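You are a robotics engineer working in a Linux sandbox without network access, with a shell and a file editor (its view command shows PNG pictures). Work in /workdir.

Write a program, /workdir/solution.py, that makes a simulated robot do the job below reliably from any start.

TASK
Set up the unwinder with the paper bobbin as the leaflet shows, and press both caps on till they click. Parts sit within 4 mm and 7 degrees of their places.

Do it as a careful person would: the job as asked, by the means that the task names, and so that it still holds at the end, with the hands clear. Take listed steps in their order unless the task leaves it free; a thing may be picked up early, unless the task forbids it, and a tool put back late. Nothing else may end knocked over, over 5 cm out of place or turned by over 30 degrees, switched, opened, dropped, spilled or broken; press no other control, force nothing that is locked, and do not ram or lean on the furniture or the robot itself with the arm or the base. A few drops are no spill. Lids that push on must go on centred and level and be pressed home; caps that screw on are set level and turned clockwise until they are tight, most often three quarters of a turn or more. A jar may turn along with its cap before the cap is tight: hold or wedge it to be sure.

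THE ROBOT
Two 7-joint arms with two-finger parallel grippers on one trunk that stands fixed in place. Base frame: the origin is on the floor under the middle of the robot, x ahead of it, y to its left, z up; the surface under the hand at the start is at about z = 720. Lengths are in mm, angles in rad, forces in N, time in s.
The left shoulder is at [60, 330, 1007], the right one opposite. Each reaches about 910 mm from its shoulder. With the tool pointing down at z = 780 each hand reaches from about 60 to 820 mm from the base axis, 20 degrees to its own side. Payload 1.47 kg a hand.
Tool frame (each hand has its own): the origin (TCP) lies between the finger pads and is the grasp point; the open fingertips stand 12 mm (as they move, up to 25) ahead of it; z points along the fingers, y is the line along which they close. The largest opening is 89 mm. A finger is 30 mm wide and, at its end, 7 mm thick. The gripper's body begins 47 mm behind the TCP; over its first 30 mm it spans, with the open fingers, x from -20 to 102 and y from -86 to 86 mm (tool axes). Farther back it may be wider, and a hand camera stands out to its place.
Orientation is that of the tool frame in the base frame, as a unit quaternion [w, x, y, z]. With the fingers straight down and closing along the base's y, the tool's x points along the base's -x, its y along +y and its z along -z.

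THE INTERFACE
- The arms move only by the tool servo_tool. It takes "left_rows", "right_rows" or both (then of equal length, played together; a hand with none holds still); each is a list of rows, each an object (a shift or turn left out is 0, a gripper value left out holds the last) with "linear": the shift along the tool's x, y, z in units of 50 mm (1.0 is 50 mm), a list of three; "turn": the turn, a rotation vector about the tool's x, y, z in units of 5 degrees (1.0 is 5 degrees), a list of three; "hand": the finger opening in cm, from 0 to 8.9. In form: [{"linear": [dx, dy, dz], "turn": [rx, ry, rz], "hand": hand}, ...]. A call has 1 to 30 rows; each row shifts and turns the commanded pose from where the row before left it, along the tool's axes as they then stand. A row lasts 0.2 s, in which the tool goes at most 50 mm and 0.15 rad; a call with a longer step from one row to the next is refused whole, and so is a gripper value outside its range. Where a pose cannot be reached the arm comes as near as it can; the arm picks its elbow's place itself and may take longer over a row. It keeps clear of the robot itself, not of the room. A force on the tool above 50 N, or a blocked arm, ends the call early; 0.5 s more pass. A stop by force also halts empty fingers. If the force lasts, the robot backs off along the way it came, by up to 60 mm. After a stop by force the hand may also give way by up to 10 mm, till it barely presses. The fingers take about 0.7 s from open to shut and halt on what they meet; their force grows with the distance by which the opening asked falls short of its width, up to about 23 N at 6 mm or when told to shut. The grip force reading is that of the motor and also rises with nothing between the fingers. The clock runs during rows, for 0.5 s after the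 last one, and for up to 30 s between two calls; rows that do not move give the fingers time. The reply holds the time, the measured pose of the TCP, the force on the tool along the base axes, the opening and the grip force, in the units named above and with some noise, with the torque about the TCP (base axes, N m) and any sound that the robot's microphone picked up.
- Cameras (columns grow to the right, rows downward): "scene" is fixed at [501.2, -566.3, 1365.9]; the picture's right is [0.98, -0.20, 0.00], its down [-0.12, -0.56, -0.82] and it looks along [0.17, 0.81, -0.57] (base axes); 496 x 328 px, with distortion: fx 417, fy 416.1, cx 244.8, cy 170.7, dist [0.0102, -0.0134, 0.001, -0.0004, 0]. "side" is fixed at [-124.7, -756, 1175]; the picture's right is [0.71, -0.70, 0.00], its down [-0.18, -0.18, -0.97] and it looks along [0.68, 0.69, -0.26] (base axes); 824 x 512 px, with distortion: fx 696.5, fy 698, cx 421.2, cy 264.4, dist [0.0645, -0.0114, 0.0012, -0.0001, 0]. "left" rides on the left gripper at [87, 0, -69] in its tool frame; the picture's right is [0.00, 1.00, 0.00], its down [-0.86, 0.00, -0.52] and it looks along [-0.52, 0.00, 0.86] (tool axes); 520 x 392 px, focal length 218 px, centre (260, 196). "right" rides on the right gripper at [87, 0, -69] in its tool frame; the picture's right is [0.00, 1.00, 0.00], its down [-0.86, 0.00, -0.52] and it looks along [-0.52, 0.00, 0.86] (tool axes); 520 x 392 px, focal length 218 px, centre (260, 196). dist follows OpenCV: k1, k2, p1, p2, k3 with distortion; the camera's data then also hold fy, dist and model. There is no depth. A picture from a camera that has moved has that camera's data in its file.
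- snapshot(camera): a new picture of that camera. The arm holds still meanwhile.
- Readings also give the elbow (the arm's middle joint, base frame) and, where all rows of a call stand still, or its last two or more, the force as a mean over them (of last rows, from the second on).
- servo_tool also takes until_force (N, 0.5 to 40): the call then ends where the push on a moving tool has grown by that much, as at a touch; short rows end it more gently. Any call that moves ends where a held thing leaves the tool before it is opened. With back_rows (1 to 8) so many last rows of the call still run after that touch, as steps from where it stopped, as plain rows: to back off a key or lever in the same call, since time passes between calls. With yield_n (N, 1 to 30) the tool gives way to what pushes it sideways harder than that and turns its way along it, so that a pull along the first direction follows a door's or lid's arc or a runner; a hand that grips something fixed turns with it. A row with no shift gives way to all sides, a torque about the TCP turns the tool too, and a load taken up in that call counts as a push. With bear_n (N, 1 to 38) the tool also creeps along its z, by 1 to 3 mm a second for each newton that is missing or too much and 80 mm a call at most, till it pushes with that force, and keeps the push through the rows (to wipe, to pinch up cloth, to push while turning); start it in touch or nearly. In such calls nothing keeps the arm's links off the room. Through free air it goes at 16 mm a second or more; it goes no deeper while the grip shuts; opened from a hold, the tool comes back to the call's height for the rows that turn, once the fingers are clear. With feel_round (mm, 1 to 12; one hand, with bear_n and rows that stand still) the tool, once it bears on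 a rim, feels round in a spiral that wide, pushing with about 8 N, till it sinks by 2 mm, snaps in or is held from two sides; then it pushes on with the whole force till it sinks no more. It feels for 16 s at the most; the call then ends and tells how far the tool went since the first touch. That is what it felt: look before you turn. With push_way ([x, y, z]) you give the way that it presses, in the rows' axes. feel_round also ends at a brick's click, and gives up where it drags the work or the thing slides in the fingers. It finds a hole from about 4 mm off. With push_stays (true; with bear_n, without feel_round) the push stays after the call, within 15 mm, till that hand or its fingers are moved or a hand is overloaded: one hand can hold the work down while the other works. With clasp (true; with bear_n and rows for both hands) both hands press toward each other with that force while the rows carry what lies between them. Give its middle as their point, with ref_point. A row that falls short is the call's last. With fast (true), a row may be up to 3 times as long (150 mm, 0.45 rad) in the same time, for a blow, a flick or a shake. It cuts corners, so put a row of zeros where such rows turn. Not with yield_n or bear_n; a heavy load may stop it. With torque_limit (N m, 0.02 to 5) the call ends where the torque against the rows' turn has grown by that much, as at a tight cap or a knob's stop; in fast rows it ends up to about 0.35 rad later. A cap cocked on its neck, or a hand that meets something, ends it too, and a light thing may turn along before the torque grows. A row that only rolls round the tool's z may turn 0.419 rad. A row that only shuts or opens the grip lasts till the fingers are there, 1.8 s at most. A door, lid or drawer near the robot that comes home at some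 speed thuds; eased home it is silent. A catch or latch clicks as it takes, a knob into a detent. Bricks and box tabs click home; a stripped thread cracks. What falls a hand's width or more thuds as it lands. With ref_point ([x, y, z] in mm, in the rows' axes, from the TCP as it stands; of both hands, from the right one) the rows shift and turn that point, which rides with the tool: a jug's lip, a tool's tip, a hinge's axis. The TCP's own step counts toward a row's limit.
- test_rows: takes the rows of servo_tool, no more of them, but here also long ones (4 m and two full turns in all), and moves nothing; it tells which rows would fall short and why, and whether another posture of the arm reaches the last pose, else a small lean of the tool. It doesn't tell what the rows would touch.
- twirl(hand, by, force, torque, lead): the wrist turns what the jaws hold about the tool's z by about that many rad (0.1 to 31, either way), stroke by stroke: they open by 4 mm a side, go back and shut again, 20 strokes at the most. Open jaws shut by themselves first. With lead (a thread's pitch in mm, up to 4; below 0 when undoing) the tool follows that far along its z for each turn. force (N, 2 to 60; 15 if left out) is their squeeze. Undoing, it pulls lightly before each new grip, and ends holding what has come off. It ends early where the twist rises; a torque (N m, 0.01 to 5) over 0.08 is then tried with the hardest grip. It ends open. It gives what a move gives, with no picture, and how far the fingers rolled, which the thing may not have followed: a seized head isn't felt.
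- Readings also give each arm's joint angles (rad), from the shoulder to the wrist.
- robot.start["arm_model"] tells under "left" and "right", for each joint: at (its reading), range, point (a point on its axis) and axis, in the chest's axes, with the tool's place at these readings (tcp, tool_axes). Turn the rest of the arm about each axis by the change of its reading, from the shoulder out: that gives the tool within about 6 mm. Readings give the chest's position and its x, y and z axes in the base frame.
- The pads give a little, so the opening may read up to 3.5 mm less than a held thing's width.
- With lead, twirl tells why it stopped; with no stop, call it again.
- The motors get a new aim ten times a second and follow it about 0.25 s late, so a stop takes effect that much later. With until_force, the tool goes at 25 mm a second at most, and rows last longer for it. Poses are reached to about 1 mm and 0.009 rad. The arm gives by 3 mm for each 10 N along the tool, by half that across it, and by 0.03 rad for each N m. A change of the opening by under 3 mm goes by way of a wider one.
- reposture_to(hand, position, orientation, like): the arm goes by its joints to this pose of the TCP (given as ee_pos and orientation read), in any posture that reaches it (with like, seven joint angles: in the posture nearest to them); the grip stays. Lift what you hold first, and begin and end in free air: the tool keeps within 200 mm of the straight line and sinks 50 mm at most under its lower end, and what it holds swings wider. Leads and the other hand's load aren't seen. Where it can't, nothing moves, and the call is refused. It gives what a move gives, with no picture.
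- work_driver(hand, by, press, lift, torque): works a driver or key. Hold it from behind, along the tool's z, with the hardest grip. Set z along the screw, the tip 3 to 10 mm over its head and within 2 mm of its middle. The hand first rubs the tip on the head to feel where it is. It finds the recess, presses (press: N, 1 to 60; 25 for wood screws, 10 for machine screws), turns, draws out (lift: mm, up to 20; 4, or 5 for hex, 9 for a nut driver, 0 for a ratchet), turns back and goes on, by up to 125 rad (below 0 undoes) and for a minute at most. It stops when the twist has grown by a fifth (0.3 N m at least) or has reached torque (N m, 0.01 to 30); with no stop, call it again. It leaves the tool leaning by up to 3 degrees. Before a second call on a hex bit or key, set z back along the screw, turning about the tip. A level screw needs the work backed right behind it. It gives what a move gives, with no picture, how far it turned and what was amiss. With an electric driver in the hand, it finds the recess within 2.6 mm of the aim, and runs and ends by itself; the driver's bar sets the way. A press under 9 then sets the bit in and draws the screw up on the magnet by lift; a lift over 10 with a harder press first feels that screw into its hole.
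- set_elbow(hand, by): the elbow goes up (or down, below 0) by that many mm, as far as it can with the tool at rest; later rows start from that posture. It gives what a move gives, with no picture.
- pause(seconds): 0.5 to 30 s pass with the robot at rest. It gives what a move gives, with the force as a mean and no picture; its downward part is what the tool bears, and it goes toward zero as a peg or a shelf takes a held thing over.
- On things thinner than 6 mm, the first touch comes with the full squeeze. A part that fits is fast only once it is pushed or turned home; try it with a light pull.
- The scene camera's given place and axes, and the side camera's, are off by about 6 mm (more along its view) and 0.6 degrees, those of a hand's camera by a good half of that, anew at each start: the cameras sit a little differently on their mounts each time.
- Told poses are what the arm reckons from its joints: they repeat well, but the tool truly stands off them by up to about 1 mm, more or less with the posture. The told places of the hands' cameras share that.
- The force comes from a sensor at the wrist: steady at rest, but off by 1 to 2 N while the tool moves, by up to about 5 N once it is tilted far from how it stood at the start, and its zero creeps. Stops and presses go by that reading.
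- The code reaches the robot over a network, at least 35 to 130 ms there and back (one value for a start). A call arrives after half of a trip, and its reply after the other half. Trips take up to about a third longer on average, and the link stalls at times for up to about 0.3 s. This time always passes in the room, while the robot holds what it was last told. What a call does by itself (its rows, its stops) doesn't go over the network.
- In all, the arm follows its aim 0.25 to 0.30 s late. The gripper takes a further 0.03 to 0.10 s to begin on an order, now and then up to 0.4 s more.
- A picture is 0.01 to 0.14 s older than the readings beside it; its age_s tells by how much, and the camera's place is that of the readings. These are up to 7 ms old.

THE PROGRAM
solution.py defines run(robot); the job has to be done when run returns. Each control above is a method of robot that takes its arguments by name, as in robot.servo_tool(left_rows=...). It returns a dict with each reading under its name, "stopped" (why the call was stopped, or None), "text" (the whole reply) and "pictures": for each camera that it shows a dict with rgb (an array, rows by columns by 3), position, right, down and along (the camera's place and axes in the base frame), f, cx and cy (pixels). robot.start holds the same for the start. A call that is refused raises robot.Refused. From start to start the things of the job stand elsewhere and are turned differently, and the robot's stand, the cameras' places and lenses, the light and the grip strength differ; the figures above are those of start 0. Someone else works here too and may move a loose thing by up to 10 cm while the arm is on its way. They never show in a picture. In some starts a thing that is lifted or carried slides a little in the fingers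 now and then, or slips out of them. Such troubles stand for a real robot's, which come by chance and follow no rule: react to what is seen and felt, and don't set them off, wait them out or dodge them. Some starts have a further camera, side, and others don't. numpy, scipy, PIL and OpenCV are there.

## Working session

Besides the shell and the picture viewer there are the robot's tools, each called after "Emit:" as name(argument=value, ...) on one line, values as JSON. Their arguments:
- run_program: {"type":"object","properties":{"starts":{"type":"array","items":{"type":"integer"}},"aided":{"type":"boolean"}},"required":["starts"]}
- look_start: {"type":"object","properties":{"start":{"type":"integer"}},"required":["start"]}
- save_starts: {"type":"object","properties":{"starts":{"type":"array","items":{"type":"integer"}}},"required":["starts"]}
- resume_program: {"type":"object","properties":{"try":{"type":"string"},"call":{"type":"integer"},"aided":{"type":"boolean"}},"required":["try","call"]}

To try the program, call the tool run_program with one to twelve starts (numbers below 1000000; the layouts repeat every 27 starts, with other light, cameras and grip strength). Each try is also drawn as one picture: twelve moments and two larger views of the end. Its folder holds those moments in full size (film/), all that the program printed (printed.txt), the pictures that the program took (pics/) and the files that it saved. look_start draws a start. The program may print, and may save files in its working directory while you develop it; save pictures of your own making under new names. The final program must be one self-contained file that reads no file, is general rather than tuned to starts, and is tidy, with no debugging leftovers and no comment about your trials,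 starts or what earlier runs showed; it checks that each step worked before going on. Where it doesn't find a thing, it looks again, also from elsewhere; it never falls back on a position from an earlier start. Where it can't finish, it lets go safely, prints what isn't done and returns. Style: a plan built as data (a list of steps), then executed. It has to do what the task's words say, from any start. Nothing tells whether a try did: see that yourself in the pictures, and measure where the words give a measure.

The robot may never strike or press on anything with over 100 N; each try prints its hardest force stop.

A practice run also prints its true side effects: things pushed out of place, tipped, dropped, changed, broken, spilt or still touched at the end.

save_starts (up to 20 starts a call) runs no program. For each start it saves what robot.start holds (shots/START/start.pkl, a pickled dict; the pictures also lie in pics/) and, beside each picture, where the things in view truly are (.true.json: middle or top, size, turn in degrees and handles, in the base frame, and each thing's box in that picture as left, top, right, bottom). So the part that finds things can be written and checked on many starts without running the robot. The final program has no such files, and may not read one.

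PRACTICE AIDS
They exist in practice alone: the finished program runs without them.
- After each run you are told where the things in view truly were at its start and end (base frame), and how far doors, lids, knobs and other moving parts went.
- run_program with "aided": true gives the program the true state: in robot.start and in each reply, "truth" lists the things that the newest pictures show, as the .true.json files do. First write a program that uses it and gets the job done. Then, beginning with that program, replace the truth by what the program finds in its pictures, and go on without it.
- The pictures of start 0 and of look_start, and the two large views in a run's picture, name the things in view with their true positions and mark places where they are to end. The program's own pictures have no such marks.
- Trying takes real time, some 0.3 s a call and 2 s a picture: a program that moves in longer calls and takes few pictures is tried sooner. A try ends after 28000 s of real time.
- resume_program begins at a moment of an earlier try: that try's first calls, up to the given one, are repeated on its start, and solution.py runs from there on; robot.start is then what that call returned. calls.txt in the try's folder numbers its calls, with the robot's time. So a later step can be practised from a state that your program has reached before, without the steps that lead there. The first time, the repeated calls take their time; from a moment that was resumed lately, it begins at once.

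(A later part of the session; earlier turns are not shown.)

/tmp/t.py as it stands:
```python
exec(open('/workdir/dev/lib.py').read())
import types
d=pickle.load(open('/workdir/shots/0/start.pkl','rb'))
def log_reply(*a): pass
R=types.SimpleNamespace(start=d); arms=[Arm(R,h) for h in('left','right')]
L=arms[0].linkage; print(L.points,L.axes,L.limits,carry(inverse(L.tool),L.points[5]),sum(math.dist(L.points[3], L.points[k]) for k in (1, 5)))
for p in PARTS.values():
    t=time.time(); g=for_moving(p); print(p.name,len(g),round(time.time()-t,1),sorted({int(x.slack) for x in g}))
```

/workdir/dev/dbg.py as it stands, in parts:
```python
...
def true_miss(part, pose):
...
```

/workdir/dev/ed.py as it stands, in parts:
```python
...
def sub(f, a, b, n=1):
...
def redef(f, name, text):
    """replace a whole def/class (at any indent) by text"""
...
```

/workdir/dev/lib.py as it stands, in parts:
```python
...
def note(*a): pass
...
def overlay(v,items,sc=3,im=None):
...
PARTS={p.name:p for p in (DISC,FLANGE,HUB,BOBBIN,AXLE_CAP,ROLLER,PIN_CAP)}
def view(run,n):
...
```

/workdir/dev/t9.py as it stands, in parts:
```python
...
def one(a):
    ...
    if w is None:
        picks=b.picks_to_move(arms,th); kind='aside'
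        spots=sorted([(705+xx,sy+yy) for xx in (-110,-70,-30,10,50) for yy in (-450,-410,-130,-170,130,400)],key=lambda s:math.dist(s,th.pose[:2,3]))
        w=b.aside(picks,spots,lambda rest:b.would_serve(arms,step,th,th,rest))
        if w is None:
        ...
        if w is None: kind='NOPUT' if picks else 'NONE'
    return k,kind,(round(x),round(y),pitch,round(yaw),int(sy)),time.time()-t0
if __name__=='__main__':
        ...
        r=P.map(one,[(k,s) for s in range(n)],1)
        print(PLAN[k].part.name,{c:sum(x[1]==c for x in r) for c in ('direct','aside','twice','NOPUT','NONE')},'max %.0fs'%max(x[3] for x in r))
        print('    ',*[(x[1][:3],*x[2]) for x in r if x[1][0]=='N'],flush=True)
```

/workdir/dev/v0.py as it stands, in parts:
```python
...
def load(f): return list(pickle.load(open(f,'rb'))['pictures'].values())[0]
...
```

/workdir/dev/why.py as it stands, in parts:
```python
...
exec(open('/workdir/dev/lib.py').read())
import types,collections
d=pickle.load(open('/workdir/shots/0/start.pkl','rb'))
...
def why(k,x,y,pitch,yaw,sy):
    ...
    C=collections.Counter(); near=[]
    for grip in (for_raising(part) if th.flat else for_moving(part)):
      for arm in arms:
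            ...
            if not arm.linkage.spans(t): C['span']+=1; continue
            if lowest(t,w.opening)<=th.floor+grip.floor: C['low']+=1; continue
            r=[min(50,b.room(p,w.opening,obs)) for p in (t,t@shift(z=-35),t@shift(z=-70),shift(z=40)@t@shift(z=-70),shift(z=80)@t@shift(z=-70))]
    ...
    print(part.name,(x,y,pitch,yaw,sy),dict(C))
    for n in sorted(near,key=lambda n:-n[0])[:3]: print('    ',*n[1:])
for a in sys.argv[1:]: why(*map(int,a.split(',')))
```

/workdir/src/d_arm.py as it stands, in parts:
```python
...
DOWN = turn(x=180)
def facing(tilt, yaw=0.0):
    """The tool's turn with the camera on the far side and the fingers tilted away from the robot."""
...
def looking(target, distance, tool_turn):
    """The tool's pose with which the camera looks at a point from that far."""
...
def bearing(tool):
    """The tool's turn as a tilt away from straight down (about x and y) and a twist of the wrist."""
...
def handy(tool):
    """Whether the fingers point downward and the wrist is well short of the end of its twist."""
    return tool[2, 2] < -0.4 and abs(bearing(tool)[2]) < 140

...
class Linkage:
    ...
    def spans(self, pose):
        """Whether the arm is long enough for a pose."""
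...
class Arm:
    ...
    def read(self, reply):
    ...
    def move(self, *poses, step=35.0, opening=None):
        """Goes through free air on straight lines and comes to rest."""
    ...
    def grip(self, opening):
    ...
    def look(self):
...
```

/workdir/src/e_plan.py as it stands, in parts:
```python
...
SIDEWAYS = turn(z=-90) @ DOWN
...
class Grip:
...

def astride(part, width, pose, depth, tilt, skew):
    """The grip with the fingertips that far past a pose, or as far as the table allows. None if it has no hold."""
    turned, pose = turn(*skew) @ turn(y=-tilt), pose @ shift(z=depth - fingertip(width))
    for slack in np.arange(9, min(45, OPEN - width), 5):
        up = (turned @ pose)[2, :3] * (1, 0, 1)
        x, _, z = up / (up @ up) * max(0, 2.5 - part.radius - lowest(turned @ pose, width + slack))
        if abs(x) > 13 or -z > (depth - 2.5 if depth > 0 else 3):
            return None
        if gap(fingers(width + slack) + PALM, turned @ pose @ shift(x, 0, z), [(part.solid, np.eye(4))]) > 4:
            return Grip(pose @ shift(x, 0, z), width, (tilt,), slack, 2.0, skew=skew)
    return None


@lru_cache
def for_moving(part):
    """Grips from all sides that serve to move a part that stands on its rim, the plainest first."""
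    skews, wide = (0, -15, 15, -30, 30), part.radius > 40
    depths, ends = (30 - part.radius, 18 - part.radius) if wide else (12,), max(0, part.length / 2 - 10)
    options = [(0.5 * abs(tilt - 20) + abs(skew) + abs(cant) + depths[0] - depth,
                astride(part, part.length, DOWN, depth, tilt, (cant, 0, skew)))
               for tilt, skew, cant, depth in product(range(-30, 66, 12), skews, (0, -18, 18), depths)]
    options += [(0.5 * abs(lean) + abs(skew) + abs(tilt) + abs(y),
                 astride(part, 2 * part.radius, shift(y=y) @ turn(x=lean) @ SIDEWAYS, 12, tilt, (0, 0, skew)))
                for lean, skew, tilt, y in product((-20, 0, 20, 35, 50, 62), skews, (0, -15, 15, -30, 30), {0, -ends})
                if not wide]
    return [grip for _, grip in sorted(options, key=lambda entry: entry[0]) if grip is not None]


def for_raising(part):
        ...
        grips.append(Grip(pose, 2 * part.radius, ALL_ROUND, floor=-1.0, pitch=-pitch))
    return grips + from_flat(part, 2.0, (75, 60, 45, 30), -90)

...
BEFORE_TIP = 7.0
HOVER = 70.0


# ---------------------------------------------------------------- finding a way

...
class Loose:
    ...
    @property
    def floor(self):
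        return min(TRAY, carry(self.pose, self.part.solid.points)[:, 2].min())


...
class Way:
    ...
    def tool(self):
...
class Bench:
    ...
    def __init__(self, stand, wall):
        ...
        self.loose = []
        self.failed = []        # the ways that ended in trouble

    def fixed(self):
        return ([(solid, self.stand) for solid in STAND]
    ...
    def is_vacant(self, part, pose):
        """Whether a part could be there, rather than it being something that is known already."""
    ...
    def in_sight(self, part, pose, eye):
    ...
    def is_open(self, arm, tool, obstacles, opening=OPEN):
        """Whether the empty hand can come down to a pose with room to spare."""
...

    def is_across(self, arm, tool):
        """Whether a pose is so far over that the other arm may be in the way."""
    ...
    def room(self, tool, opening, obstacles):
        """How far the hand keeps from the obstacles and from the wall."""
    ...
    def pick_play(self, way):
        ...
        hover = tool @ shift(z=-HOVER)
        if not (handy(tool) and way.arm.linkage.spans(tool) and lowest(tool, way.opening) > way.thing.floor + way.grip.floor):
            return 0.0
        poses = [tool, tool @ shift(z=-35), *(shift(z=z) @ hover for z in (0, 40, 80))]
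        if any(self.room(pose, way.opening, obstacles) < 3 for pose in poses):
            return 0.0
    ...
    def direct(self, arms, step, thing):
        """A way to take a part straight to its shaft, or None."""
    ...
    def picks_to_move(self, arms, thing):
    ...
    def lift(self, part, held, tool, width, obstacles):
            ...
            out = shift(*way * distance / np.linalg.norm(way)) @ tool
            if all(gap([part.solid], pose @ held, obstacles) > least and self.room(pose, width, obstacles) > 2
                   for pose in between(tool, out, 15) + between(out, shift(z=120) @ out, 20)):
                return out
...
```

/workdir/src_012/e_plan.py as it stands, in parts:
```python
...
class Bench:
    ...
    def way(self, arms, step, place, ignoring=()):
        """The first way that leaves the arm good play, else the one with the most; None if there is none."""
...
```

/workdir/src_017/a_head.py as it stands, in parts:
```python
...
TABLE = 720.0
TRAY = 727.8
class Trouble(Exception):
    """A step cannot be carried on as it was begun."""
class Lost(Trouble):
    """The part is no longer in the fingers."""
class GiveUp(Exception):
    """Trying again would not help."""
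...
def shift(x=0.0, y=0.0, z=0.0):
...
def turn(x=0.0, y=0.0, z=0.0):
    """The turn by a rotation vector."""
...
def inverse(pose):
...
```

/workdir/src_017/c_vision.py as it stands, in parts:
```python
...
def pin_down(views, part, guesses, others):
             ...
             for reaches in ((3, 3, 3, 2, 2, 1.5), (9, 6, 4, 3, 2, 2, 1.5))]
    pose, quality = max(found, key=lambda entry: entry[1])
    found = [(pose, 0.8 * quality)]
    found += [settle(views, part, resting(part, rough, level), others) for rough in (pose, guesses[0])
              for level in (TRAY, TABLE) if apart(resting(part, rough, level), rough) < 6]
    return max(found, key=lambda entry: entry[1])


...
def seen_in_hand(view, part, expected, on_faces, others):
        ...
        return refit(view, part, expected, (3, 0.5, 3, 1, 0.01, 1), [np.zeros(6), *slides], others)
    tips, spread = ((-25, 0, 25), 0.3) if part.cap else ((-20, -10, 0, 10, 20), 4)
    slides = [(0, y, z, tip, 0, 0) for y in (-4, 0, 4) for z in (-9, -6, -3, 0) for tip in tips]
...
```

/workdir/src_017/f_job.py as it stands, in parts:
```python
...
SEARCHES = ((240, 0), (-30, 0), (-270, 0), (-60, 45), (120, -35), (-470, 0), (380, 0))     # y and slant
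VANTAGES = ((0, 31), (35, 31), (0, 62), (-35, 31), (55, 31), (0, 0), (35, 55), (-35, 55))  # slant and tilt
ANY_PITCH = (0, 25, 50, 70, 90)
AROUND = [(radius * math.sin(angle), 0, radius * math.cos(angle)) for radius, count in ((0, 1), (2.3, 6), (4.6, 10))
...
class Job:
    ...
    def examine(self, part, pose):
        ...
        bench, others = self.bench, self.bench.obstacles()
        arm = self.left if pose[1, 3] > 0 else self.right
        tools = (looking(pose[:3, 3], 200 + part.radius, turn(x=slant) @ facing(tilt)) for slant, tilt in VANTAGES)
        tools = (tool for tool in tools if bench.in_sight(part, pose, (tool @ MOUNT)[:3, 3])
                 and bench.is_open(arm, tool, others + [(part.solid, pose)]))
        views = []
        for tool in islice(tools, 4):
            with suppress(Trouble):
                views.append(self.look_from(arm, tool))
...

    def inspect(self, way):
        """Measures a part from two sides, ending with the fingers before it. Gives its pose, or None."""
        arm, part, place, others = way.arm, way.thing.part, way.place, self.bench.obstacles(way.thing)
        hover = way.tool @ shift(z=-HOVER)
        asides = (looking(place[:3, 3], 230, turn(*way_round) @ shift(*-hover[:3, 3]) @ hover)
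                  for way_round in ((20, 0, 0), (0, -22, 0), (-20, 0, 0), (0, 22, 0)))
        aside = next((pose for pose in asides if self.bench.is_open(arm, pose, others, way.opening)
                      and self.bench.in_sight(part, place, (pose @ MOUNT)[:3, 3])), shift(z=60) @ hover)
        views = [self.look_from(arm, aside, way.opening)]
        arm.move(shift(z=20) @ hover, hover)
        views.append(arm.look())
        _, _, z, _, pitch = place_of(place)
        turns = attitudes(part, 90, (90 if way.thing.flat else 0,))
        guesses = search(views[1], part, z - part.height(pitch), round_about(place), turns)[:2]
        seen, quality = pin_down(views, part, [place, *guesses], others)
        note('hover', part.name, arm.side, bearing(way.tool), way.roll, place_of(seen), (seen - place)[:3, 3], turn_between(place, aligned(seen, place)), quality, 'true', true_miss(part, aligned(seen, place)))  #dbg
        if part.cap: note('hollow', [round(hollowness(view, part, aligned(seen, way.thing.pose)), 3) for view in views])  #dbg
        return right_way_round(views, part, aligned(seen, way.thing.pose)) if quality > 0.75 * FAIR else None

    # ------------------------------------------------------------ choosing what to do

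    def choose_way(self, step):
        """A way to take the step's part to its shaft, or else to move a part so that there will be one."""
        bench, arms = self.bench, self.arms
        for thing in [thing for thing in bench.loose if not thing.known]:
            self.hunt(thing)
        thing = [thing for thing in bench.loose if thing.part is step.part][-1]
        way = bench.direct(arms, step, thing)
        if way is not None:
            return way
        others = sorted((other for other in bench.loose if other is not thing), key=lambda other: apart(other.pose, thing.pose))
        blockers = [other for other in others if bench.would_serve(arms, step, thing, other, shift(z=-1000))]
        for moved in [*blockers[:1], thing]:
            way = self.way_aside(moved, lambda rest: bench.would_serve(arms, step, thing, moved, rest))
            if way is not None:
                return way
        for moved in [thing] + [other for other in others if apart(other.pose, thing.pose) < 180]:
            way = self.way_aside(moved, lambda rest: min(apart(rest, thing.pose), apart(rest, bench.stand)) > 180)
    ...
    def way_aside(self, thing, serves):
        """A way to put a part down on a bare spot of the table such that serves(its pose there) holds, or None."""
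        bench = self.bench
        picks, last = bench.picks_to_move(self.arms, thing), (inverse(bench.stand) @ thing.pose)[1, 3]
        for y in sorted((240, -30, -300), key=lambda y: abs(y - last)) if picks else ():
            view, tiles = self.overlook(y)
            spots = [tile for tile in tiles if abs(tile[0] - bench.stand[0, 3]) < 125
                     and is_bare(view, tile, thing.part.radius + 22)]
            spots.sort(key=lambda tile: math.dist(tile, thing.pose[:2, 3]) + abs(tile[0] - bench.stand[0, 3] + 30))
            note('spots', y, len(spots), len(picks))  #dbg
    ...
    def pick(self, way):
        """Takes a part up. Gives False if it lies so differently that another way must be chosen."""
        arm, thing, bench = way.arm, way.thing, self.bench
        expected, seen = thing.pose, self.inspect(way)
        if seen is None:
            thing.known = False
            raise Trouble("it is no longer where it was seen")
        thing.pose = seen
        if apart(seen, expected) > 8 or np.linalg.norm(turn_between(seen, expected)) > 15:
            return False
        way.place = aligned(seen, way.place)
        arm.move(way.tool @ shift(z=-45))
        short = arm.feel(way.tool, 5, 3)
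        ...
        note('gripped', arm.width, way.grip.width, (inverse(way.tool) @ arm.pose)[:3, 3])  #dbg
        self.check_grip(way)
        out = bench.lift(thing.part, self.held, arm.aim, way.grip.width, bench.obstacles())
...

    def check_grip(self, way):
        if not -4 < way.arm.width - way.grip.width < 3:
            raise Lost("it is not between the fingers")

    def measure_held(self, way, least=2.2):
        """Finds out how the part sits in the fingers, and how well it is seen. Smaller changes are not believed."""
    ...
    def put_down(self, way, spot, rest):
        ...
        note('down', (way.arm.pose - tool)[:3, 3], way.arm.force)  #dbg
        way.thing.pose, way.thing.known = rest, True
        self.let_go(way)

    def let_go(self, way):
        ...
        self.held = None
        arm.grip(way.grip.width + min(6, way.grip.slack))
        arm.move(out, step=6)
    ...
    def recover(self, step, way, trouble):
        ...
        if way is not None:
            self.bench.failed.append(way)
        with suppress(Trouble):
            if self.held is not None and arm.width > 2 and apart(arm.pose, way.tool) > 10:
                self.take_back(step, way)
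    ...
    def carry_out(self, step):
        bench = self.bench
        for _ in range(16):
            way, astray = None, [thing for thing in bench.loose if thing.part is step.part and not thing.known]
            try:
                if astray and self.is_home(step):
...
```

```bash
cd /workdir && cat > /tmp/e3.py <<'EOF'
exec(open('/workdir/dev/ed.py').read())
redef(E,'astride','''def astride(part, width, pose, depth, tilt, skew):
    """The grip with the fingertips that far past a pose, or as far as the table allows. None if it has no hold."""
    turned, pose = turn(*skew) @ turn(y=-tilt), pose @ shift(z=depth - fingertip(width))
    up = (turned @ pose)[2, :3] * (1, 0, 1)
    for slack in np.arange(8, min(45, OPEN - width), 4):
        x, _, z = up / (up @ up) * max(0, 2.5 - part.radius - lowest(turned @ pose, width + slack))
        if abs(x) > 13 or depth + z < 2.5:
            return None
        if gap(fingers(width + slack) + PALM, turned @ pose @ shift(x, 0, z), [(part.solid, np.eye(4))]) > 3.5:
            return Grip(pose @ shift(x, 0, z), width, (tilt,), slack, 2.0, skew=skew)
    return None
''')
redef(E,'for_moving','''def for_moving(part):
    """Grips from all sides that serve to move a part that stands on its rim, the plainest first."""
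    skews, slopes, options = (0, -15, 15, -30, 30), (-20, 0, 15, 30, 42, 52, 60, 67), []
    for shallow, skew, slope in product((0, 1), skews, slopes):
        depth, effort = 6 if shallow else 12, 40 * shallow + abs(skew) + abs(slope - 10) / 2
        out = max(0.0, part.radius - (12 if shallow else 18)) if part.radius > 40 else part.radius * 0.55 * shallow
        options += [(effort + abs(cant), astride(part, part.length, shift(z=out) @ DOWN, depth, slope, (cant, 0, skew)))
                    for cant in (0, -18, 18)]
        across = shift(y=shallow * (part.length / 2 - 3)) @ turn(x=-slope) @ SIDEWAYS
        options += [(effort + abs(tilt), astride(part, 2 * part.radius, across, depth, tilt, (0, 0, skew)))
                    for tilt in (0, -15, 15, -30, 30)]
    return [grip for _, grip in sorted(options, key=lambda entry: entry[0]) if grip is not None]
''')
sub(D,"return tool[2, 2] < -0.4 and","return tool[2, 2] < -0.33 and")
EOF
python3 /tmp/e3.py; python3 /tmp/t.py | tail -7; python3 dev/why.py 5,-16,-73,0,-85,205 5,45,-80,0,10,205 5,103,-57,0,-25,55 5,77,-20,0,61,105 7,-10,-63,0,42,205 7,-72,-56,0,78,105 7,83,-71,0,17,105 6,74,-76,0,2,255 2,118,-50,0,-8,105 2,85,2,0,-83,55 3,105,-80,0,2,105 5,81,-42,0,-13,205 7,-80,-58,0,10,55 | grep -v "^   "
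```

```text
brake disc 520 0.6 [8, 20, 24, 28, 32, 36]
side flange 114 0.6 [8, 20, 24, 28, 32, 36, 40, 44]
wooden hub 400 0.5 [8, 12, 16, 20, 24]
paper bobbin 198 0.7 [8, 20, 24, 28, 32, 36, 40, 44]
axle cap 324 0.3 [8, 12, 16, 20, 24]
guide roller 177 0.3 [8, 12, 20, 24, 32, 36]
pin cap 161 0.1 [8, 12, 16]
axle cap (-16, -73, 0, -85, 205) {'room': 552, 'span': 438, 'handy': 294, 'ok': 12}
axle cap (45, -80, 0, 10, 205) {'room': 382, 'handy': 324, 'span': 579, 'play': 3, 'ok': 8}
axle cap (103, -57, 0, -25, 55) {'span': 762, 'handy': 312, 'room': 221, 'ok': 1}
axle cap (77, -20, 0, 61, 105) {'span': 733, 'room': 303, 'handy': 260}
pin cap (-10, -63, 0, 42, 205) {'room': 269, 'span': 243, 'handy': 128, 'ok': 3, 'play': 1}
pin cap (-72, -56, 0, 78, 105) {'room': 404, 'span': 137, 'handy': 96, 'ok': 7}
pin cap (83, -71, 0, 17, 105) {'span': 354, 'handy': 164, 'room': 123, 'ok': 3}
guide roller (74, -76, 0, 2, 255) {'room': 150, 'handy': 184, 'span': 372, 'play': 1, 'ok': 1}
wooden hub (118, -50, 0, -8, 105) {'span': 953, 'handy': 392, 'room': 230, 'play': 8, 'ok': 17}
wooden hub (85, 2, 0, -83, 55) {'span': 865, 'handy': 374, 'room': 361}
paper bobbin (105, -80, 0, 2, 105) {'span': 169, 'handy': 394, 'room': 201, 'ok': 27, 'play': 1}
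axle cap (81, -42, 0, -13, 205) {'room': 277, 'handy': 294, 'span': 725}
pin cap (-80, -58, 0, 10, 55) {'room': 358, 'handy': 196, 'span': 67, 'ok': 23}
```

```bash
cd /workdir && python3 dev/why.py 5,77,-20,0,61,105 2,85,2,0,-83,55 5,81,-42,0,-13,205; python3 dev/sv.py m1.png 1 2 017_start111 $(grep "   view" runs/017_start111/log.txt | awk '$1>210 && $1<214 || $1>252 && $1<258 {print $3}')
```

```text
axle cap (77, -20, 0, 61, 105) {'span': 733, 'room': 303, 'handy': 260}
     l [-57. -35. -59.] [-5. -5. -5. -5. -3.] [-5.  1. 15. -4.] 1.0
     r [ 65. -16.  76.] [-10.   1.   1.   1.   1.] [ -3. -10.  50. -10.] 0.65
     l [-51. -31. -59.] [-11.  -5.  -4.  -4.  -2.] [-11.  -3.  18.  -5.] 1.0
wooden hub (85, 2, 0, -83, 55) {'span': 865, 'handy': 374, 'room': 361}
     r [ 68. -18.  94.] [-3. 11. 22.  5. 19.] [16.  8. 50. -3.] 0.83
     r [ 61. -17.  56.] [-3.  2.  2.  8. 27.] [10. 21. 37. -3.] 0.77
     l [-67.  -8. -83.] [-3.  2. 21. 22. 28.] [20. 28. 50. -3.] 0.39
axle cap (81, -42, 0, -13, 205) {'room': 277, 'handy': 294, 'span': 725}
     l [-42.  -1. -88.] [-10.  -9.  -1.   3.  11.] [ -6.   6.  19. -10.] 0.18
     r [ 59. -31.  62.] [-10.   1.   9.   9.   9.] [  3.  -6.  50. -10.] 0.43
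     r [ 64. -22.  87.] [-12.   2.   7.   8.   8.] [  4. -12.  50.  -4.] 0.0
```

View /workdir/m1.png

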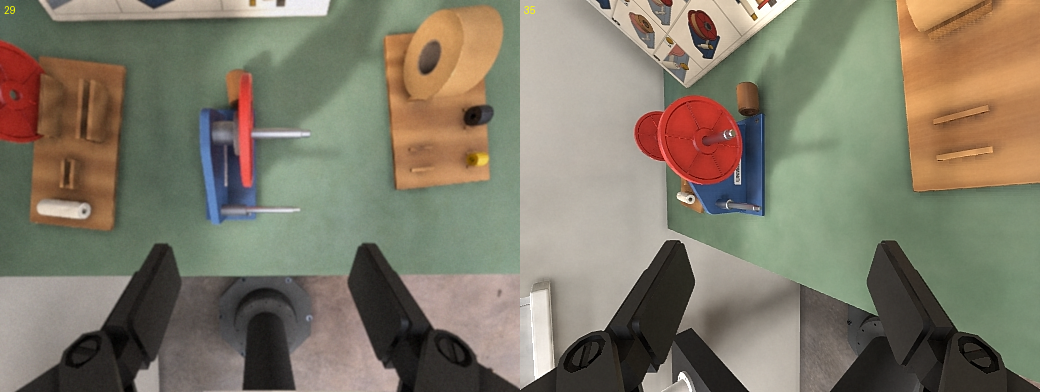

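```bash
cd /workdir && cat > /tmp/e4.py <<'EOF'
exec(open('/workdir/dev/ed.py').read())
redef(E,'astride','''def astride(part, width, pose, depth, tilt, skew, floor):
    """The grip with the fingertips that far past a pose, or as far as the floor allows. None if it has no hold."""
    turned, pose = turn(*skew) @ turn(y=-tilt), pose @ shift(z=depth - fingertip(width))
    up = (turned @ pose)[2, :3] * (1, 0, 1)
    for slack in np.arange(8, min(45, OPEN - width), 4):
        x, _, z = up / (up @ up) * max(0, floor - part.radius - lowest(turned @ pose, width + slack))
        if abs(x) > 13 or depth + z < 2.5:
            return None
        if gap(fingers(width + slack) + PALM, turned @ pose @ shift(x, 0, z), [(part.solid, np.eye(4))]) > 3.5:
            return Grip(pose @ shift(x, 0, z), width, (tilt,), slack, 2.0, skew=skew)
    return None
''')
redef(E,'for_moving','''def for_moving(part):
    """Grips from all sides that serve to move a part that stands on its rim, the plainest first."""
    wide, options = part.radius > 40, []
    for floor, shallow, skew, slope in product((2.5,) if wide else (2.5, 10.5), (0, 1), (0, -15, 15, -30, 30),
                                               (-20, 0, 15, 30, 42, 52, 60, 67)):
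        depth, effort = 6 if shallow else 12, 40 * shallow + abs(skew) + abs(slope - 10) / 2 + 3 * floor
        on_faces = shift(z=part.radius - 18 + 6 * shallow if wide else 0.55 * part.radius * shallow) @ DOWN
        on_rim = shift(y=shallow * (part.length / 2 - 3)) @ turn(x=-slope) @ SIDEWAYS
        options += [(effort + abs(cant), astride(part, part.length, on_faces, depth, slope, (cant, 0, skew), floor))
                    for cant in (0, -18, 18)]
        options += [(effort + abs(tilt), astride(part, 2 * part.radius, on_rim, depth, tilt, (0, 0, skew), floor))
                    for tilt in (0, -15, 15, -30, 30)]
    return [grip for _, grip in sorted(options, key=lambda entry: entry[0]) if grip is not None]
''')
sub(C,"tips, spread = ((-25, 0, 25), 0.3) if part.cap else ((-20, -10, 0, 10, 20), 4)","tips, spread = ((0,), 0.3) if part.cap else ((-20, -10, 0, 10, 20), 4)")
redef(C,'is_bare','''def bare_spots(view, spots, radius, part, pose):
    """The spots (x, y) round which nothing but the table is seen, or a part that lies flat on it."""
    bare = view.colour("green") * view.free
    if apart(resting(part, pose, TABLE), pose) < 2:
        bare = np.maximum(bare, cv2.dilate(silhouette(view, part.solid, pose), np.ones((7, 7), np.uint8)))
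    disc = np.array([(r * math.cos(a), r * math.sin(a), TABLE) for r in np.linspace(0, radius, 6) for a in np.arange(0, 6.3, 0.2)])
    flat = view.project(carry(inverse(view.camera), [disc + (x, y, 0) for x, y in spots]))
    shares = (pixels_at(bare, flat) * view.inside(flat) > 0.3).mean(1)
    return [spot for spot, share in zip(spots, shares) if share > 0.985]
''')
sub(F,"""            spots = [tile for tile in tiles if abs(tile[0] - bench.stand[0, 3]) < 125
                     and is_bare(view, tile, thing.part.radius + 22)]
""","""            spots = [tile + (0, dy) for tile in tiles for dy in (0, 20) if abs(tile[0] - bench.stand[0, 3]) < 125]
            spots = bare_spots(view, spots, max(0.6 * part.radius, part.length / 2) + 25, part, thing.pose)
""")
sub(F,"""        bench = self.bench
        picks, last =""","""        bench, part = self.bench, thing.part
        picks, last =""")
sub(F,'''        arm = self.left if pose[1, 3] > 0 else self.right
        tools = (looking(pose[:3, 3], 200 + part.radius, turn(x=slant) @ facing(tilt)) for slant, tilt in VANTAGES)
        tools = (tool for tool in tools if bench.in_sight(part, pose, (tool @ MOUNT)[:3, 3])
                 and bench.is_open(arm, tool, others + [(part.solid, pose)]))
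        views = []
        for tool in islice(tools, 4):
''','''        arms = self.arms if pose[1, 3] > 0 else self.arms[::-1]
        arm, tools = max(((arm, list(islice(bench.vantages(arm, part, pose), 4))) for arm in arms), key=lambda entry: len(entry[1]))
        views = []
        for tool in tools:
''')
sub(F,"VANTAGES = ((0, 31), (35, 31), (0, 62), (-35, 31), (55, 31), (0, 0), (35, 55), (-35, 55))  # slant and tilt\n","")
sub(E,"HOVER = 70.0\n","""HOVER = 70.0
VANTAGES = ((0, 31), (35, 31), (0, 62), (-35, 31), (55, 31), (0, 0), (35, 55), (-35, 55), (35, 5), (-35, 5),
            (-55, 31), (55, 55), (68, 31), (55, 5))     # slants and tilts of the tool for a close look
""")
sub(E,'''    def is_across(self, arm, tool):''','''    def vantages(self, arm, part, pose):
        """Tool poses from which a part can be seen, each from another side and as near as there is room for."""
        obstacles = self.obstacles() + [(part.solid, pose)]
        for slant, tilt in VANTAGES:
            tools = (looking(pose[:3, 3], distance + part.radius, turn(x=slant) @ facing(tilt)) for distance in (200, 250, 310))
            yield from islice((tool for tool in tools if self.in_sight(part, pose, (tool @ MOUNT)[:3, 3])
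                               and self.is_open(arm, tool, obstacles)), 1)

    def is_across(self, arm, tool):''')
redef(F,'inspect','''    def inspect(self, way):
        """Measures a part from two sides, ending with the fingers before it. Gives its pose, or None."""
        arm, part, pose, bench = way.arm, way.thing.part, way.thing.pose, self.bench
        hover, others = way.tool @ shift(z=-HOVER), bench.obstacles(way.thing)
        above = shift(z=20) @ hover
        asides = (looking(pose[:3, 3], 230, turn(*way_round) @ shift(*-hover[:3, 3]) @ hover)
                  for way_round in ((20, 0, 0), (0, -22, 0), (-20, 0, 0), (0, 22, 0)))
        aside = next((tool for tool in asides if bench.is_open(arm, tool, others, way.opening)
                      and bench.in_sight(part, pose, (tool @ MOUNT)[:3, 3])
                      and all(bench.room(on_way, way.opening, others) > 8 for on_way in between(tool, above, 20))),
                     shift(z=60) @ hover)
        views = [self.look_from(arm, aside, way.opening)]
        arm.move(above, hover)
        views.append(arm.look())
        if not any(bench.in_sight(part, pose, view.camera[:3, 3]) for view in views):
            return pose
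        guesses = [guess for pitch in (0, 90)
                   for guess in search(views[1], part, way.thing.floor, round_about(pose), attitudes(part, 90, (pitch,)))[:2]]
        seen, quality = pin_down(views, part, [pose, *guesses], others)
        note('hover', part.name, arm.side, bearing(way.tool), way.roll, place_of(seen), (seen - pose)[:3, 3], turn_between(pose, aligned(seen, pose)), quality, 'true', true_miss(part, aligned(seen, pose)), way.grip.skew)  #dbg
        if part.cap: note('hollow', [round(hollowness(view, part, aligned(seen, pose)), 3) for view in views])  #dbg
        return right_way_round(views, part, aligned(seen, pose)) if quality > 0.75 * FAIR else None
''')
sub(F,"        way.place = aligned(seen, way.place)\n","        way.place = seen @ inverse(expected) @ way.place\n")
redef(F,'check_grip','''    def check_grip(self, way):
        """A part that is only to be moved may sit in the fingers in any way."""
        if not (way.arm.width > 4 if way.spot is not None else -4 < way.arm.width - way.grip.width < 3):
            raise Lost("it is not between the fingers")
''')
sub(F,"arm.grip(way.grip.width + min(6, way.grip.slack))","arm.grip(arm.width + min(6.5, way.grip.slack))")
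EOF
python3 /tmp/e4.py; python3 dev/why.py 2,85,2,0,-83,55 | head -1; cat > /tmp/t.py <<'EOF'
exec(open('/workdir/dev/lib.py').read())
run='017_start106'
for ns,pose in (((58,59),standing(661,-22,738.3,-16)),((60,61),standing(667,-3.6,735.3,-8.9,-3.9)),((65,66),standing(667,-5.6,738.3,-1)),((70,71),standing(667,0,736,-4))):
    views=[view(run,n) for n in ns]; part=PIN_CAP; t=time.time()
    guesses=[g for pitch in (0,90) for g in search(views[1],part,TRAY,round_about(pose),attitudes(part,90,(pitch,)))[:2]]
    seen,q=pin_down(views,part,[pose,*guesses],[]); seen=right_way_round(views,part,seen); print(place_of(seen),q,time.time()-t)
EOF
python3 /tmp/t.py; W=220 dev/lg 017_start106 | sed -n '/seated side flange/,/hover pin cap/p' | sed -n '/hover axle/,$p' | grep -v -E "enter|slide|route"
```

```text
wooden hub (85, 2, 0, -83, 55) {'span': 1272, 'handy': 484, 'room': 480}
[666.99  -3.81 735.39  -8.29  -4.27] 0.3873079582098831 0.4229419231414795
[667.09  -5.6  738.31  -0.57  -0.  ] 0.32618994973825927 0.41835951805114746
[667.09   0.33 735.25  -2.45  -5.59] 0.3971916273892643 0.4269142150878906
[668.3    0.54 735.79  30.27 -90.  ] 0.6961596049061075 0.4174230098724365
 327.4 hover axle cap right [   9.8   -2.1 -101.9] 25 [722.6 -39.9 735.    0.8  -0. ] [ 0.1  3.6 -7.8] [-0.  -0.  12.7] 0.0 true [21.4 65.6  8. ]
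 327.4 hollow [-0.02, 0.036]
 327.4 TROUBLE it is no longer where it was seen
 329.6 seated axle cap [0.  3.1 0.1] [-0.1 -0.  -0. ] 0.03
 335.5 seated axle cap [ 0.  2. -0.] [16.5 -0.   1.2] 0.01
 340.5 seated axle cap [ 0.  -8.5  0. ] [-0. -0.  0.] 0.01
 345.1   cand axle cap (([745.7,  29.9, 740.3, -15.7,  35.4]), 0.72)
 364.8 examine axle cap 3 [743.   25.7 742.8 -21.2   0. ] 0.7 true [-0.1  0.3  0.2] 90 [-0.0, 0.01, 0.0]
 377.5 hover axle cap left [  -5.4  -14.  -111.2] 25 [743.2  26.1 742.8 -20.    0. ] [ 0.2  0.5 -0. ] [0.3 0.  1.1] 0.69 true [-0.1 -0.2  0.3]
 377.5 hollow [0.031, 0.011]
 385.6 gripped 29.9 30.0 [ 0.1 -0.2  0.1]
 389.0 in hand [0.2 0.  0.6] [-0.   0.  -0.1] 0.85 true [ 0.3 -0.2  0.1]
 392.1 in hand [0.2 0.  0.8] [ 0.  0. -0.] 0.64 true [0.3 0.3 0.2]
 399.3 snap axle cap 8 1.86 [ 0.1 -1.8 -1.9] False
 402.3    . l [695.1 112.9 844.9] F [-0.1 -1.6 -1.1] w 29.6 FELT e row's line, as far along as the tool got heard: snap
 402.3 snap axle cap 14 -0.06 [-0.1 -1.6 -1.1] True
 407.4 seated axle cap [-0.3 -0.4 -0.3] [ 2.1 -0.   0.5] 0.8
 416.6 hover guide roller left [   0.    -0.  -120.9] 35 [647.  512.8 739.9 -30.8  -0. ] [-0.3  0.7  0. ] [-0.  -0.   0.1] 0.88 true [-0.2  0.2  0.1]
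 424.6 gripped 23.5 24.2 [-0.2 -0.1 -0.1]
 428.1 in hand [ 0.  -0.   0.1] [-0.4  0.   0. ] 0.89 true [-0.2  0.9  0.3]
 438.9 in hand [0.  0.  0.1] [-0. -0.  0.] 0.92 true [ 0.   0.2 -0. ]
 458.8 seated guide roller [ 0.1 -0.3 -0.1] [-0.7  0.  -0.3] 0.91
 473.1 hover pin cap right [  -0.     0.  -106.2] 25 [667.   -3.6 735.3  -8.9  -3.9] [ 5.9 18.6 -3. ] [-3.9 -0.2  7.3] 0.39 true [ 0.  -0.4  0.7]
```

```bash
cd /workdir && cat > /tmp/t.py <<'EOF'
exec(open('/workdir/dev/lib.py').read())
run='017_start106'; ims=[]
for ns,pose in (((58,59),standing(661,-22,738.3,-16)),((65,66),standing(667,-5.6,738.3,-1))):
    views=[view(run,n) for n in ns]; part=PIN_CAP; t=time.time()
    tr=[x for x in views[0].d['truth'] if x['name']=='pin cap'][0]; print(tr['centre'],tr['tilt'])
    guesses=[g for pitch in (0,90) for g in search(views[1],part,TRAY,round_about(pose),attitudes(part,90,(pitch,)))[:2]]
    for g in guesses+[standing(*tr['centre'],0,90)]:
        for free in (True,False):
            s,q=settle(views,part,g,[],free); print('  ',place_of(g),free,place_of(s),round(q,2))
    for v in views:
        u=v.project(carry(inverse(v.camera),tr['centre']))*6; im=overlay(v,[(part.solid,s)],6); ims.append(im[int(u[1])-120:int(u[1])+120,int(u[0])-120:int(u[0])+120])
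Image.fromarray(np.hstack(ims)).save('m1.png')
EOF
python3 /tmp/t.py
```

```text
[667.0, -4.0, 736.0] 0
   [667.   -6.  738.3 -18.    0. ] True [667.31  -2.89 734.3   -9.21  -4.07] 0.36
   [667.   -6.  738.3 -18.    0. ] False [666.56  -5.71 738.3  -13.2    0.  ] 0.31
   [667.   -6.  738.3  54.    0. ] True [667.98  -3.23 736.55  58.01  -9.55] 0.32
   [667.   -6.  738.3  54.    0. ] False [666.93  -6.3  738.31  52.27  -0.  ] 0.25
   [667.   -3.5 735.8  -0.   90. ] True [667.43  -3.03 734.31 150.37  82.88] 0.39
   [667.   -3.5 735.8  -0.   90. ] False [667.12  -4.04 735.78  98.76  90.  ] 0.47
   [664.5 -23.5 735.8  -0.   90. ] True [661.81 -26.5  740.51  12.24  87.03] 0.07
   [664.5 -23.5 735.8  -0.   90. ] False [662.75 -23.5  735.8   47.16  90.  ] 0.07
   [667.  -4. 736.  -0.  90.] True [667.39  -3.18 734.55 152.56  83.44] 0.38
   [667.  -4. 736.  -0.  90.] False [667.1   -4.28 735.98  91.11  90.  ] 0.42
[667.0, -1.0, 736.0] 0
   [668.   -2.1 738.3  -9.    0. ] True [667.06   0.1  735.74  -2.39  -6.16] 0.52
   [668.   -2.1 738.3  -9.    0. ] False [667.53  -1.47 738.31   4.15  -0.  ] 0.32
   [668.   -2.1 738.3  18.    0. ] True [667.59   0.73 734.64   5.48  -6.29] 0.38
   [668.   -2.1 738.3  18.    0. ] False [667.59  -1.52 738.31   5.95  -0.  ] 0.31
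   [668.    0.4 735.8  -0.   90. ] True [667.47   0.78 734.63 175.75  85.28] 0.44
   [668.    0.4 735.8  -0.   90. ] False [667.44  -0.07 735.77 134.97  90.  ] 0.52
   [667.  -1. 736.  -0.  90.] True [ 667.37    0.77  734.62 -175.8    83.63] 0.5
   [667.  -1. 736.  -0.  90.] False [667.36   0.29 735.99 143.56  90.  ] 0.61
```

View /workdir/m1.png

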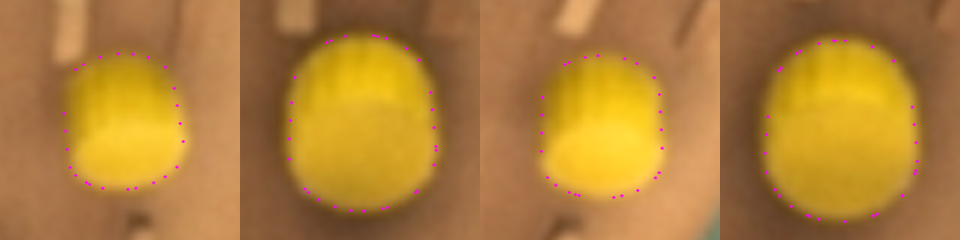

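```bash
cd /workdir && cat > /tmp/e5.py <<'EOF'
exec(open('/workdir/dev/ed.py').read())
sub(C,'''    pose, quality = max(found, key=lambda entry: entry[1])
    found = [(pose, 0.8 * quality)]
    found += [settle(views, part, resting(part, rough, level), others) for rough in (pose, guesses[0])
              for level in (TRAY, TABLE) if apart(resting(part, rough, level), rough) < 6]
    return max(found, key=lambda entry: entry[1])
''','''    pose, best = max(found, key=lambda entry: entry[1])
    roughs = guesses + [rough for rough, quality in found if quality >= 0.6 * best]
    found = [settle(views, part, resting(part, rough, level), others) for rough in roughs
             for level in (TRAY, TABLE) if apart(resting(part, rough, level), rough) < 6]
    return max([(pose, 0.8 * best), *found], key=lambda entry: entry[1])
''')
EOF
python3 /tmp/e5.py; cat > dev/replay.py <<'EOF'
# replay the close looks of logged runs: replay.py "parts" runs...
exec(open('/workdir/dev/lib.py').read())
import re
from multiprocessing import Pool
jobs=[]
for f in sorted(g for a in sys.argv[2:] for g in glob.glob(f'/workdir/runs/{a}*/log.txt')):
    vs=[]
    for l in open(f):
        m=re.match(r'\s*[\d.]+    view (\d+)',l)
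        if m: vs.append(int(m.group(1)))
        m=re.match(r'\s*[\d.]+ hover (\w+ \w+) \w+ \[[^\]]*\] \S+ \[([^\]]*)\] .*\] ([\d.]+) true',l)
        if m and m.group(1).split()[1] in sys.argv[1]: jobs.append((f.split('/')[-2],m.group(1),vs[-2:],np.array(m.group(2).split(),float),float(m.group(3))))
def one(j):
    run,name,ns,p,q0=j; part=PARTS[name]; pose=standing(*p); views=[view(run+'/..'*0,n) if False else view_exact(run,n) for n in ns]; t=time.time()
    floor=min(TRAY,carry(pose,part.solid.points)[:,2].min())
    guesses=[g for pitch in (0,90) for g in search(views[1],part,floor,round_about(pose),attitudes(part,90,(pitch,)))[:2]]
    seen,q=pin_down(views,part,[pose,*guesses],[])
    tr=[x for x in views[1].d['truth'] or [] if x['name']==name]
    if not tr: return None
    tr=min(tr,key=lambda x:np.linalg.norm(np.array(x['centre'])-p[:3]))
    return run,name,ns,np.linalg.norm(seen[:3,3]-tr['centre']),abs(abs(place_of(seen)[4])-abs(90-tr['tilt'])),q,q0,time.time()-t
def view_exact(run,n):
    d=pickle.load(open(f'/workdir/runs/{run}/v%03d.pkl'%n,'rb')); v=View(d['pic'],d['tool'],d['width'],d['mount'],d['tc']); v.d=d; return v
with Pool(2) as P: R=[r for r in P.map(one,jobs) if r]
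for name in sorted({r[1] for r in R}):
    a=np.array([r[3:] for r in R if r[1]==name]); print(name,len(a),'median',np.median(a,0))
for r in R:
    if r[3]>2.6 or r[4]>6: print(*r[:3],np.array(r[3:]))
EOF
time python3 dev/replay.py "cap hub disc" 015 016 017
```

```text
axle cap 34 median [1.02 0.   0.65 0.62 0.48]
brake disc 37 median [0.67 0.   0.56 0.55 0.5 ]
pin cap 47 median [0.95 0.   0.63 0.58 0.48]
wooden hub 37 median [0.93 0.   0.45 0.44 0.48]
015_start13 axle cap [72, 73] [85.61  0.    0.    0.    0.19]
015_start2 axle cap [74, 75] [2.78 2.58 0.53 0.52 0.59]
015_start23 wooden hub [35, 36] [2.69 0.   0.4  0.39 0.54]
015_start23 wooden hub [48, 49] [2.85 0.   0.27 0.26 0.47]
015_start23 wooden hub [61, 62] [2.66 0.   0.45 0.44 0.51]
015_start23 axle cap [80, 81] [2.97 2.43 0.45 0.46 0.61]
016_start22 axle cap [39, 40] [65.32  0.    0.    0.    0.17]
016_start23 axle cap [40, 41] [3.38 1.92 0.47 0.46 0.6 ]
017_start106 axle cap [39, 40] [69.54  0.    0.    0.    0.22]
017_start106 pin cap [58, 59] [ 0.97 68.92  0.55  0.39  0.56]
017_start106 pin cap [111, 112] [ 2.32 90.    0.39  0.34  0.58]
real	0m42.463s
user	1m19.283s
sys	0m1.731s
```

```bash
cd /workdir && cat > /tmp/e6.py <<'EOF'
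exec(open('/workdir/dev/ed.py').read())
sub(F,'''        guesses = [guess for pitch in (0, 90)
                   for guess in search(views[1], part, way.thing.floor, round_about(pose), attitudes(part, 90, (pitch,)))[:2]]
''','''        turns = attitudes(part, 90, (90 if way.thing.flat else 0,))
        guesses = search(views[1], part, way.thing.bottom, round_about(pose), turns)[:2]
''')
sub(E,'''    def floor(self):
        return min(TRAY, carry(self.pose, self.part.solid.points)[:, 2].min())
''','''    def bottom(self):
        return carry(self.pose, self.part.solid.points)[:, 2].min()

    @property
    def aloft(self):
        return self.bottom > TRAY + 15
''')
sub(E,"""        if not (handy(tool) and way.arm.linkage.spans(tool) and lowest(tool, way.opening) > way.thing.floor + way.grip.floor):""",
"""        floor = min(TRAY, way.thing.bottom) + way.grip.floor
        if not (handy(tool) and way.arm.linkage.spans(tool) and lowest(tool, way.opening) > floor):""")
redef(F,'hunt','''    def sightings(self, thing):
        """Poses in which a part may lie: the one where it last was, then those from a search of the whole bench."""
        bench, part = self.bench, thing.part
        if not thing.aloft:
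            yield thing.pose
        last = (inverse(bench.stand) @ thing.pose)[1, 3]
        for y, slant in sorted(SEARCHES, key=lambda entry: abs(entry[0] - last) + 5 * abs(entry[1])):
            view, tiles = self.overlook(y, slant)
            found = locate(view, part, TABLE + 4, tiles, attitudes(part, 90, ANY_PITCH), bench.obstacles())
            note('  cand', part.name, *[(place_of(pose), round(quality, 2)) for pose, quality in found[:3]])  #dbg
            yield from (pose for pose, quality in found[:4] if quality > 0.15 and bench.is_vacant(part, pose))

    def hunt(self, thing):
        """Finds a part again, and makes it the next of its kind to be taken."""
        bench, refuted = self.bench, []
        for pose in self.sightings(thing):
            if sum(apart(pose, other) < 15 for other in refuted) < (2 if apart(pose, thing.pose) < 15 else 1):
                seen = self.examine(thing.part, pose)
                if seen is not None and bench.is_vacant(thing.part, seen):
                    thing.pose, thing.known = seen, True
                    bench.loose.append(bench.loose.pop(bench.loose.index(thing)))
                    return
                refuted.append(pose)
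        raise GiveUp(f"the {thing.part.name} was not found")
''')
sub(F,'''        if seen is None:
            thing.known = False
            raise Trouble("it is no longer where it was seen")
        thing.pose = seen
        if apart(seen, expected) > 8 or np.linalg.norm(turn_between(seen, expected)) > 15:
            return False
''','''        thing.pose = expected if seen is None else seen
        thing.known = seen is not None and apart(seen, expected) < 8
        if not thing.known or np.linalg.norm(turn_between(seen, expected)) > 15:
            return False
''')
sub(F,'"""Takes a part up. Gives False if it lies so differently that another way must be chosen."""','"""Takes a part up. Gives False if it is gone, or lies so differently that another way must be chosen."""')
sub(F,"        way.thing.pose, way.thing.known = rest, True\n","        way.thing.pose = rest\n")
sub(F,"""            way, astray = None, [thing for thing in bench.loose if thing.part is step.part and not thing.known]
""","""            way = None
            astray = [thing for thing in bench.loose if thing.part is step.part and thing.aloft and not thing.known]
""")
sub(F,"for _ in range(16):","for _ in range(20):")
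sub(F,"            self.bench.failed.append(way)\n","            self.bench.failed.append(way)\n            way.thing.known = False\n")
EOF
python3 /tmp/e6.py; sed -i 's/th.floor+grip.floor/min(TRAY,th.bottom)+grip.floor/' dev/why.py; sed -i 's/\[:3\]: print/[:int(os.environ.get("N",3))]: print/; s/import types,collections/import types,collections,os/' dev/why.py; N=8 python3 dev/why.py 2,85,2,0,-83,55
```

```text
wooden hub (85, 2, 0, -83, 55) {'span': 1272, 'handy': 484, 'room': 480}
     r [59. -8. 82.] [ 3.  5.  8. 21. 27.] [16.  7. 50.  3.] 0.0
     l [-67.  -8. -83.] [-2.  4. 24. 22. 30.] [20. 29. 50. -2.] 0.44
     r [ 68. -18.  94.] [-3. 11. 22.  5. 19.] [16.  8. 50. -3.] 0.83
     r [ 61. -17.  56.] [-3.  2.  2.  8. 27.] [10. 21. 37. -3.] 0.77
     l [-67.  -8. -83.] [-3.  2. 21. 22. 28.] [20. 28. 50. -3.] 0.39
     l [ -52.   -5. -107.] [-4. -1. 20. 21. 28.] [16.  8. 50. -4.] 0.52
     l [-60.  -7. -83.] [-4.  4. 16. 20. 30.] [15. 23. 50. -4.] 0.56
     l [-60.  -7. -83.] [-4.  3. 14. 20. 28.] [15. 21. 50. -4.] 0.53
```

```bash
cd /workdir && cat > /tmp/e7.py <<'EOF'
exec(open('/workdir/dev/ed.py').read())
sub(E,"(75, 60, 45, 30), -90)","(75, 60, 45, 33, 23), -90)")
sub(E,"""        self.failed = []        # the ways that ended in trouble
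""","""        self.failed = []        # the ways that ended in trouble
        self.margin = MARGINS[0]
""")
sub(E,"HOVER = 70.0\n","HOVER = 70.0\nMARGINS = (3.0, -3.0)   # the room that the hand needs at a pick: as a rule, and where it has to feel its way in\n")
sub(E,"if any(self.room(pose, way.opening, obstacles) < 3 for pose in poses):","if any(self.room(pose, way.opening, obstacles) < (self.margin if k < 2 else 3) for k, pose in enumerate(poses)):")
sub(E,"self.room(pose, width, obstacles) > 2\n","self.room(pose, width, obstacles) > self.margin - 1\n")
sub(F,'''        thing = [thing for thing in bench.loose if thing.part is step.part][-1]
        way = bench.direct(arms, step, thing)
''','''        thing = [thing for thing in bench.loose if thing.part is step.part][-1]
        for bench.margin in MARGINS:
            way = bench.direct(self.arms, step, thing) or self.detour(step, thing)
            if way is not None:
                return way
        raise GiveUp(f"the {step.part.name} lies where no hand can take it")

    def detour(self, step, thing):
        """A way to move a part that cannot be taken straight to its shaft, or one that hinders it; or None."""
        bench, arms = self.bench, self.arms
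''')
sub(F,'''        bench, arms = self.bench, self.arms
        if way is not None:
            return way
''','''        bench, arms = self.bench, self.arms
''')
sub(F,'''        bench, arms = self.bench, self.arms
        for thing in [thing for thing in bench.loose if not thing.known]:''','''        bench = self.bench
        for thing in [thing for thing in bench.loose if not thing.known]:''')
sub(F,'''                return way
        raise GiveUp(f"the {step.part.name} lies where no hand can take it")

    def way_aside''','''                return way
        return None

    def way_aside''')
EOF
python3 /tmp/e7.py; sed -n '/def choose_way/,/def way_aside/p' src/f_job.py
python3 - <<'EOF'
s=open('/workdir/dev/t9.py').read()
s=s.replace("""        picks=b.picks_to_move(arms,th); kind='aside'
""","""        picks=b.picks_to_move(arms,th); kind='aside'
        if not picks: b.margin=-3; picks=b.picks_to_move(arms,th); kind='tight'
""").replace("'aside','twice'","'aside','tight','twice','NOSEE'").replace("    return k,kind,","    th.known=False\n    if max(len(list(islice(b.vantages(a,part,pose),2))) for a in arms)<2: kind='NOSEE'\n    return k,kind,")
open('/workdir/dev/t9.py','w').write(s)
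EOF
time python3 dev/t9.py 50 0 2 5 6 7
```

```text
    def choose_way(self, step):
        """A way to take the step's part to its shaft, or else to move a part so that there will be one."""
        bench = self.bench
        for thing in [thing for thing in bench.loose if not thing.known]:
            self.hunt(thing)
        thing = [thing for thing in bench.loose if thing.part is step.part][-1]
        for bench.margin in MARGINS:
            way = bench.direct(self.arms, step, thing) or self.detour(step, thing)
            if way is not None:
                return way
        raise GiveUp(f"the {step.part.name} lies where no hand can take it")

    def detour(self, step, thing):
        """A way to move a part that cannot be taken straight to its shaft, or one that hinders it; or None."""
        bench, arms = self.bench, self.arms
        others = sorted((other for other in bench.loose if other is not thing), key=lambda other: apart(other.pose, thing.pose))
        blockers = [other for other in others if bench.would_serve(arms, step, thing, other, shift(z=-1000))]
        for moved in [*blockers[:1], thing]:
            way = self.way_aside(moved, lambda rest: bench.would_serve(arms, step, thing, moved, rest))
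            if way is not None:
                return way
        for moved in [thing] + [other for other in others if apart(other.pose, thing.pose) < 180]:
            way = self.way_aside(moved, lambda rest: min(apart(rest, thing.pose), apart(rest, bench.stand)) > 180)
            if way is not None:
                return way
        return None

    def way_aside(self, thing, serves):
brake disc {'direct': 46, 'aside': 3, 'tight': 1, 'twice': 0, 'NOSEE': 0, 'NOPUT': 0, 'NONE': 0} max 2s
    
wooden hub {'direct': 39, 'aside': 10, 'tight': 0, 'twice': 0, 'NOSEE': 0, 'NOPUT': 0, 'NONE': 1} max 5s
     ('NON', 102, -12, -90, 17, 155)
axle cap {'direct': 13, 'aside': 30, 'tight': 1, 'twice': 1, 'NOSEE': 0, 'NOPUT': 1, 'NONE': 4} max 5s
     ('NOP', -47, -69, 90, 2, 155) ('NON', 77, -20, 0, 61, 105) ('NON', 1, -46, 90, 17, 205) ('NON', 0, -35, 0, 86, 205) ('NON', 96, -38, 0, 20, 105)
guide roller {'direct': 33, 'aside': 16, 'tight': 0, 'twice': 0, 'NOSEE': 0, 'NOPUT': 0, 'NONE': 1} max 4s
     ('NON', 74, -19, 0, 1, 55)
pin cap {'direct': 18, 'aside': 29, 'tight': 2, 'twice': 0, 'NOSEE': 0, 'NOPUT': 1, 'NONE': 0} max 6s
     ('NOP', 24, -79, 90, -22, 255)
real	2m12.480s
user	4m16.089s
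sys	0m1.279s
```

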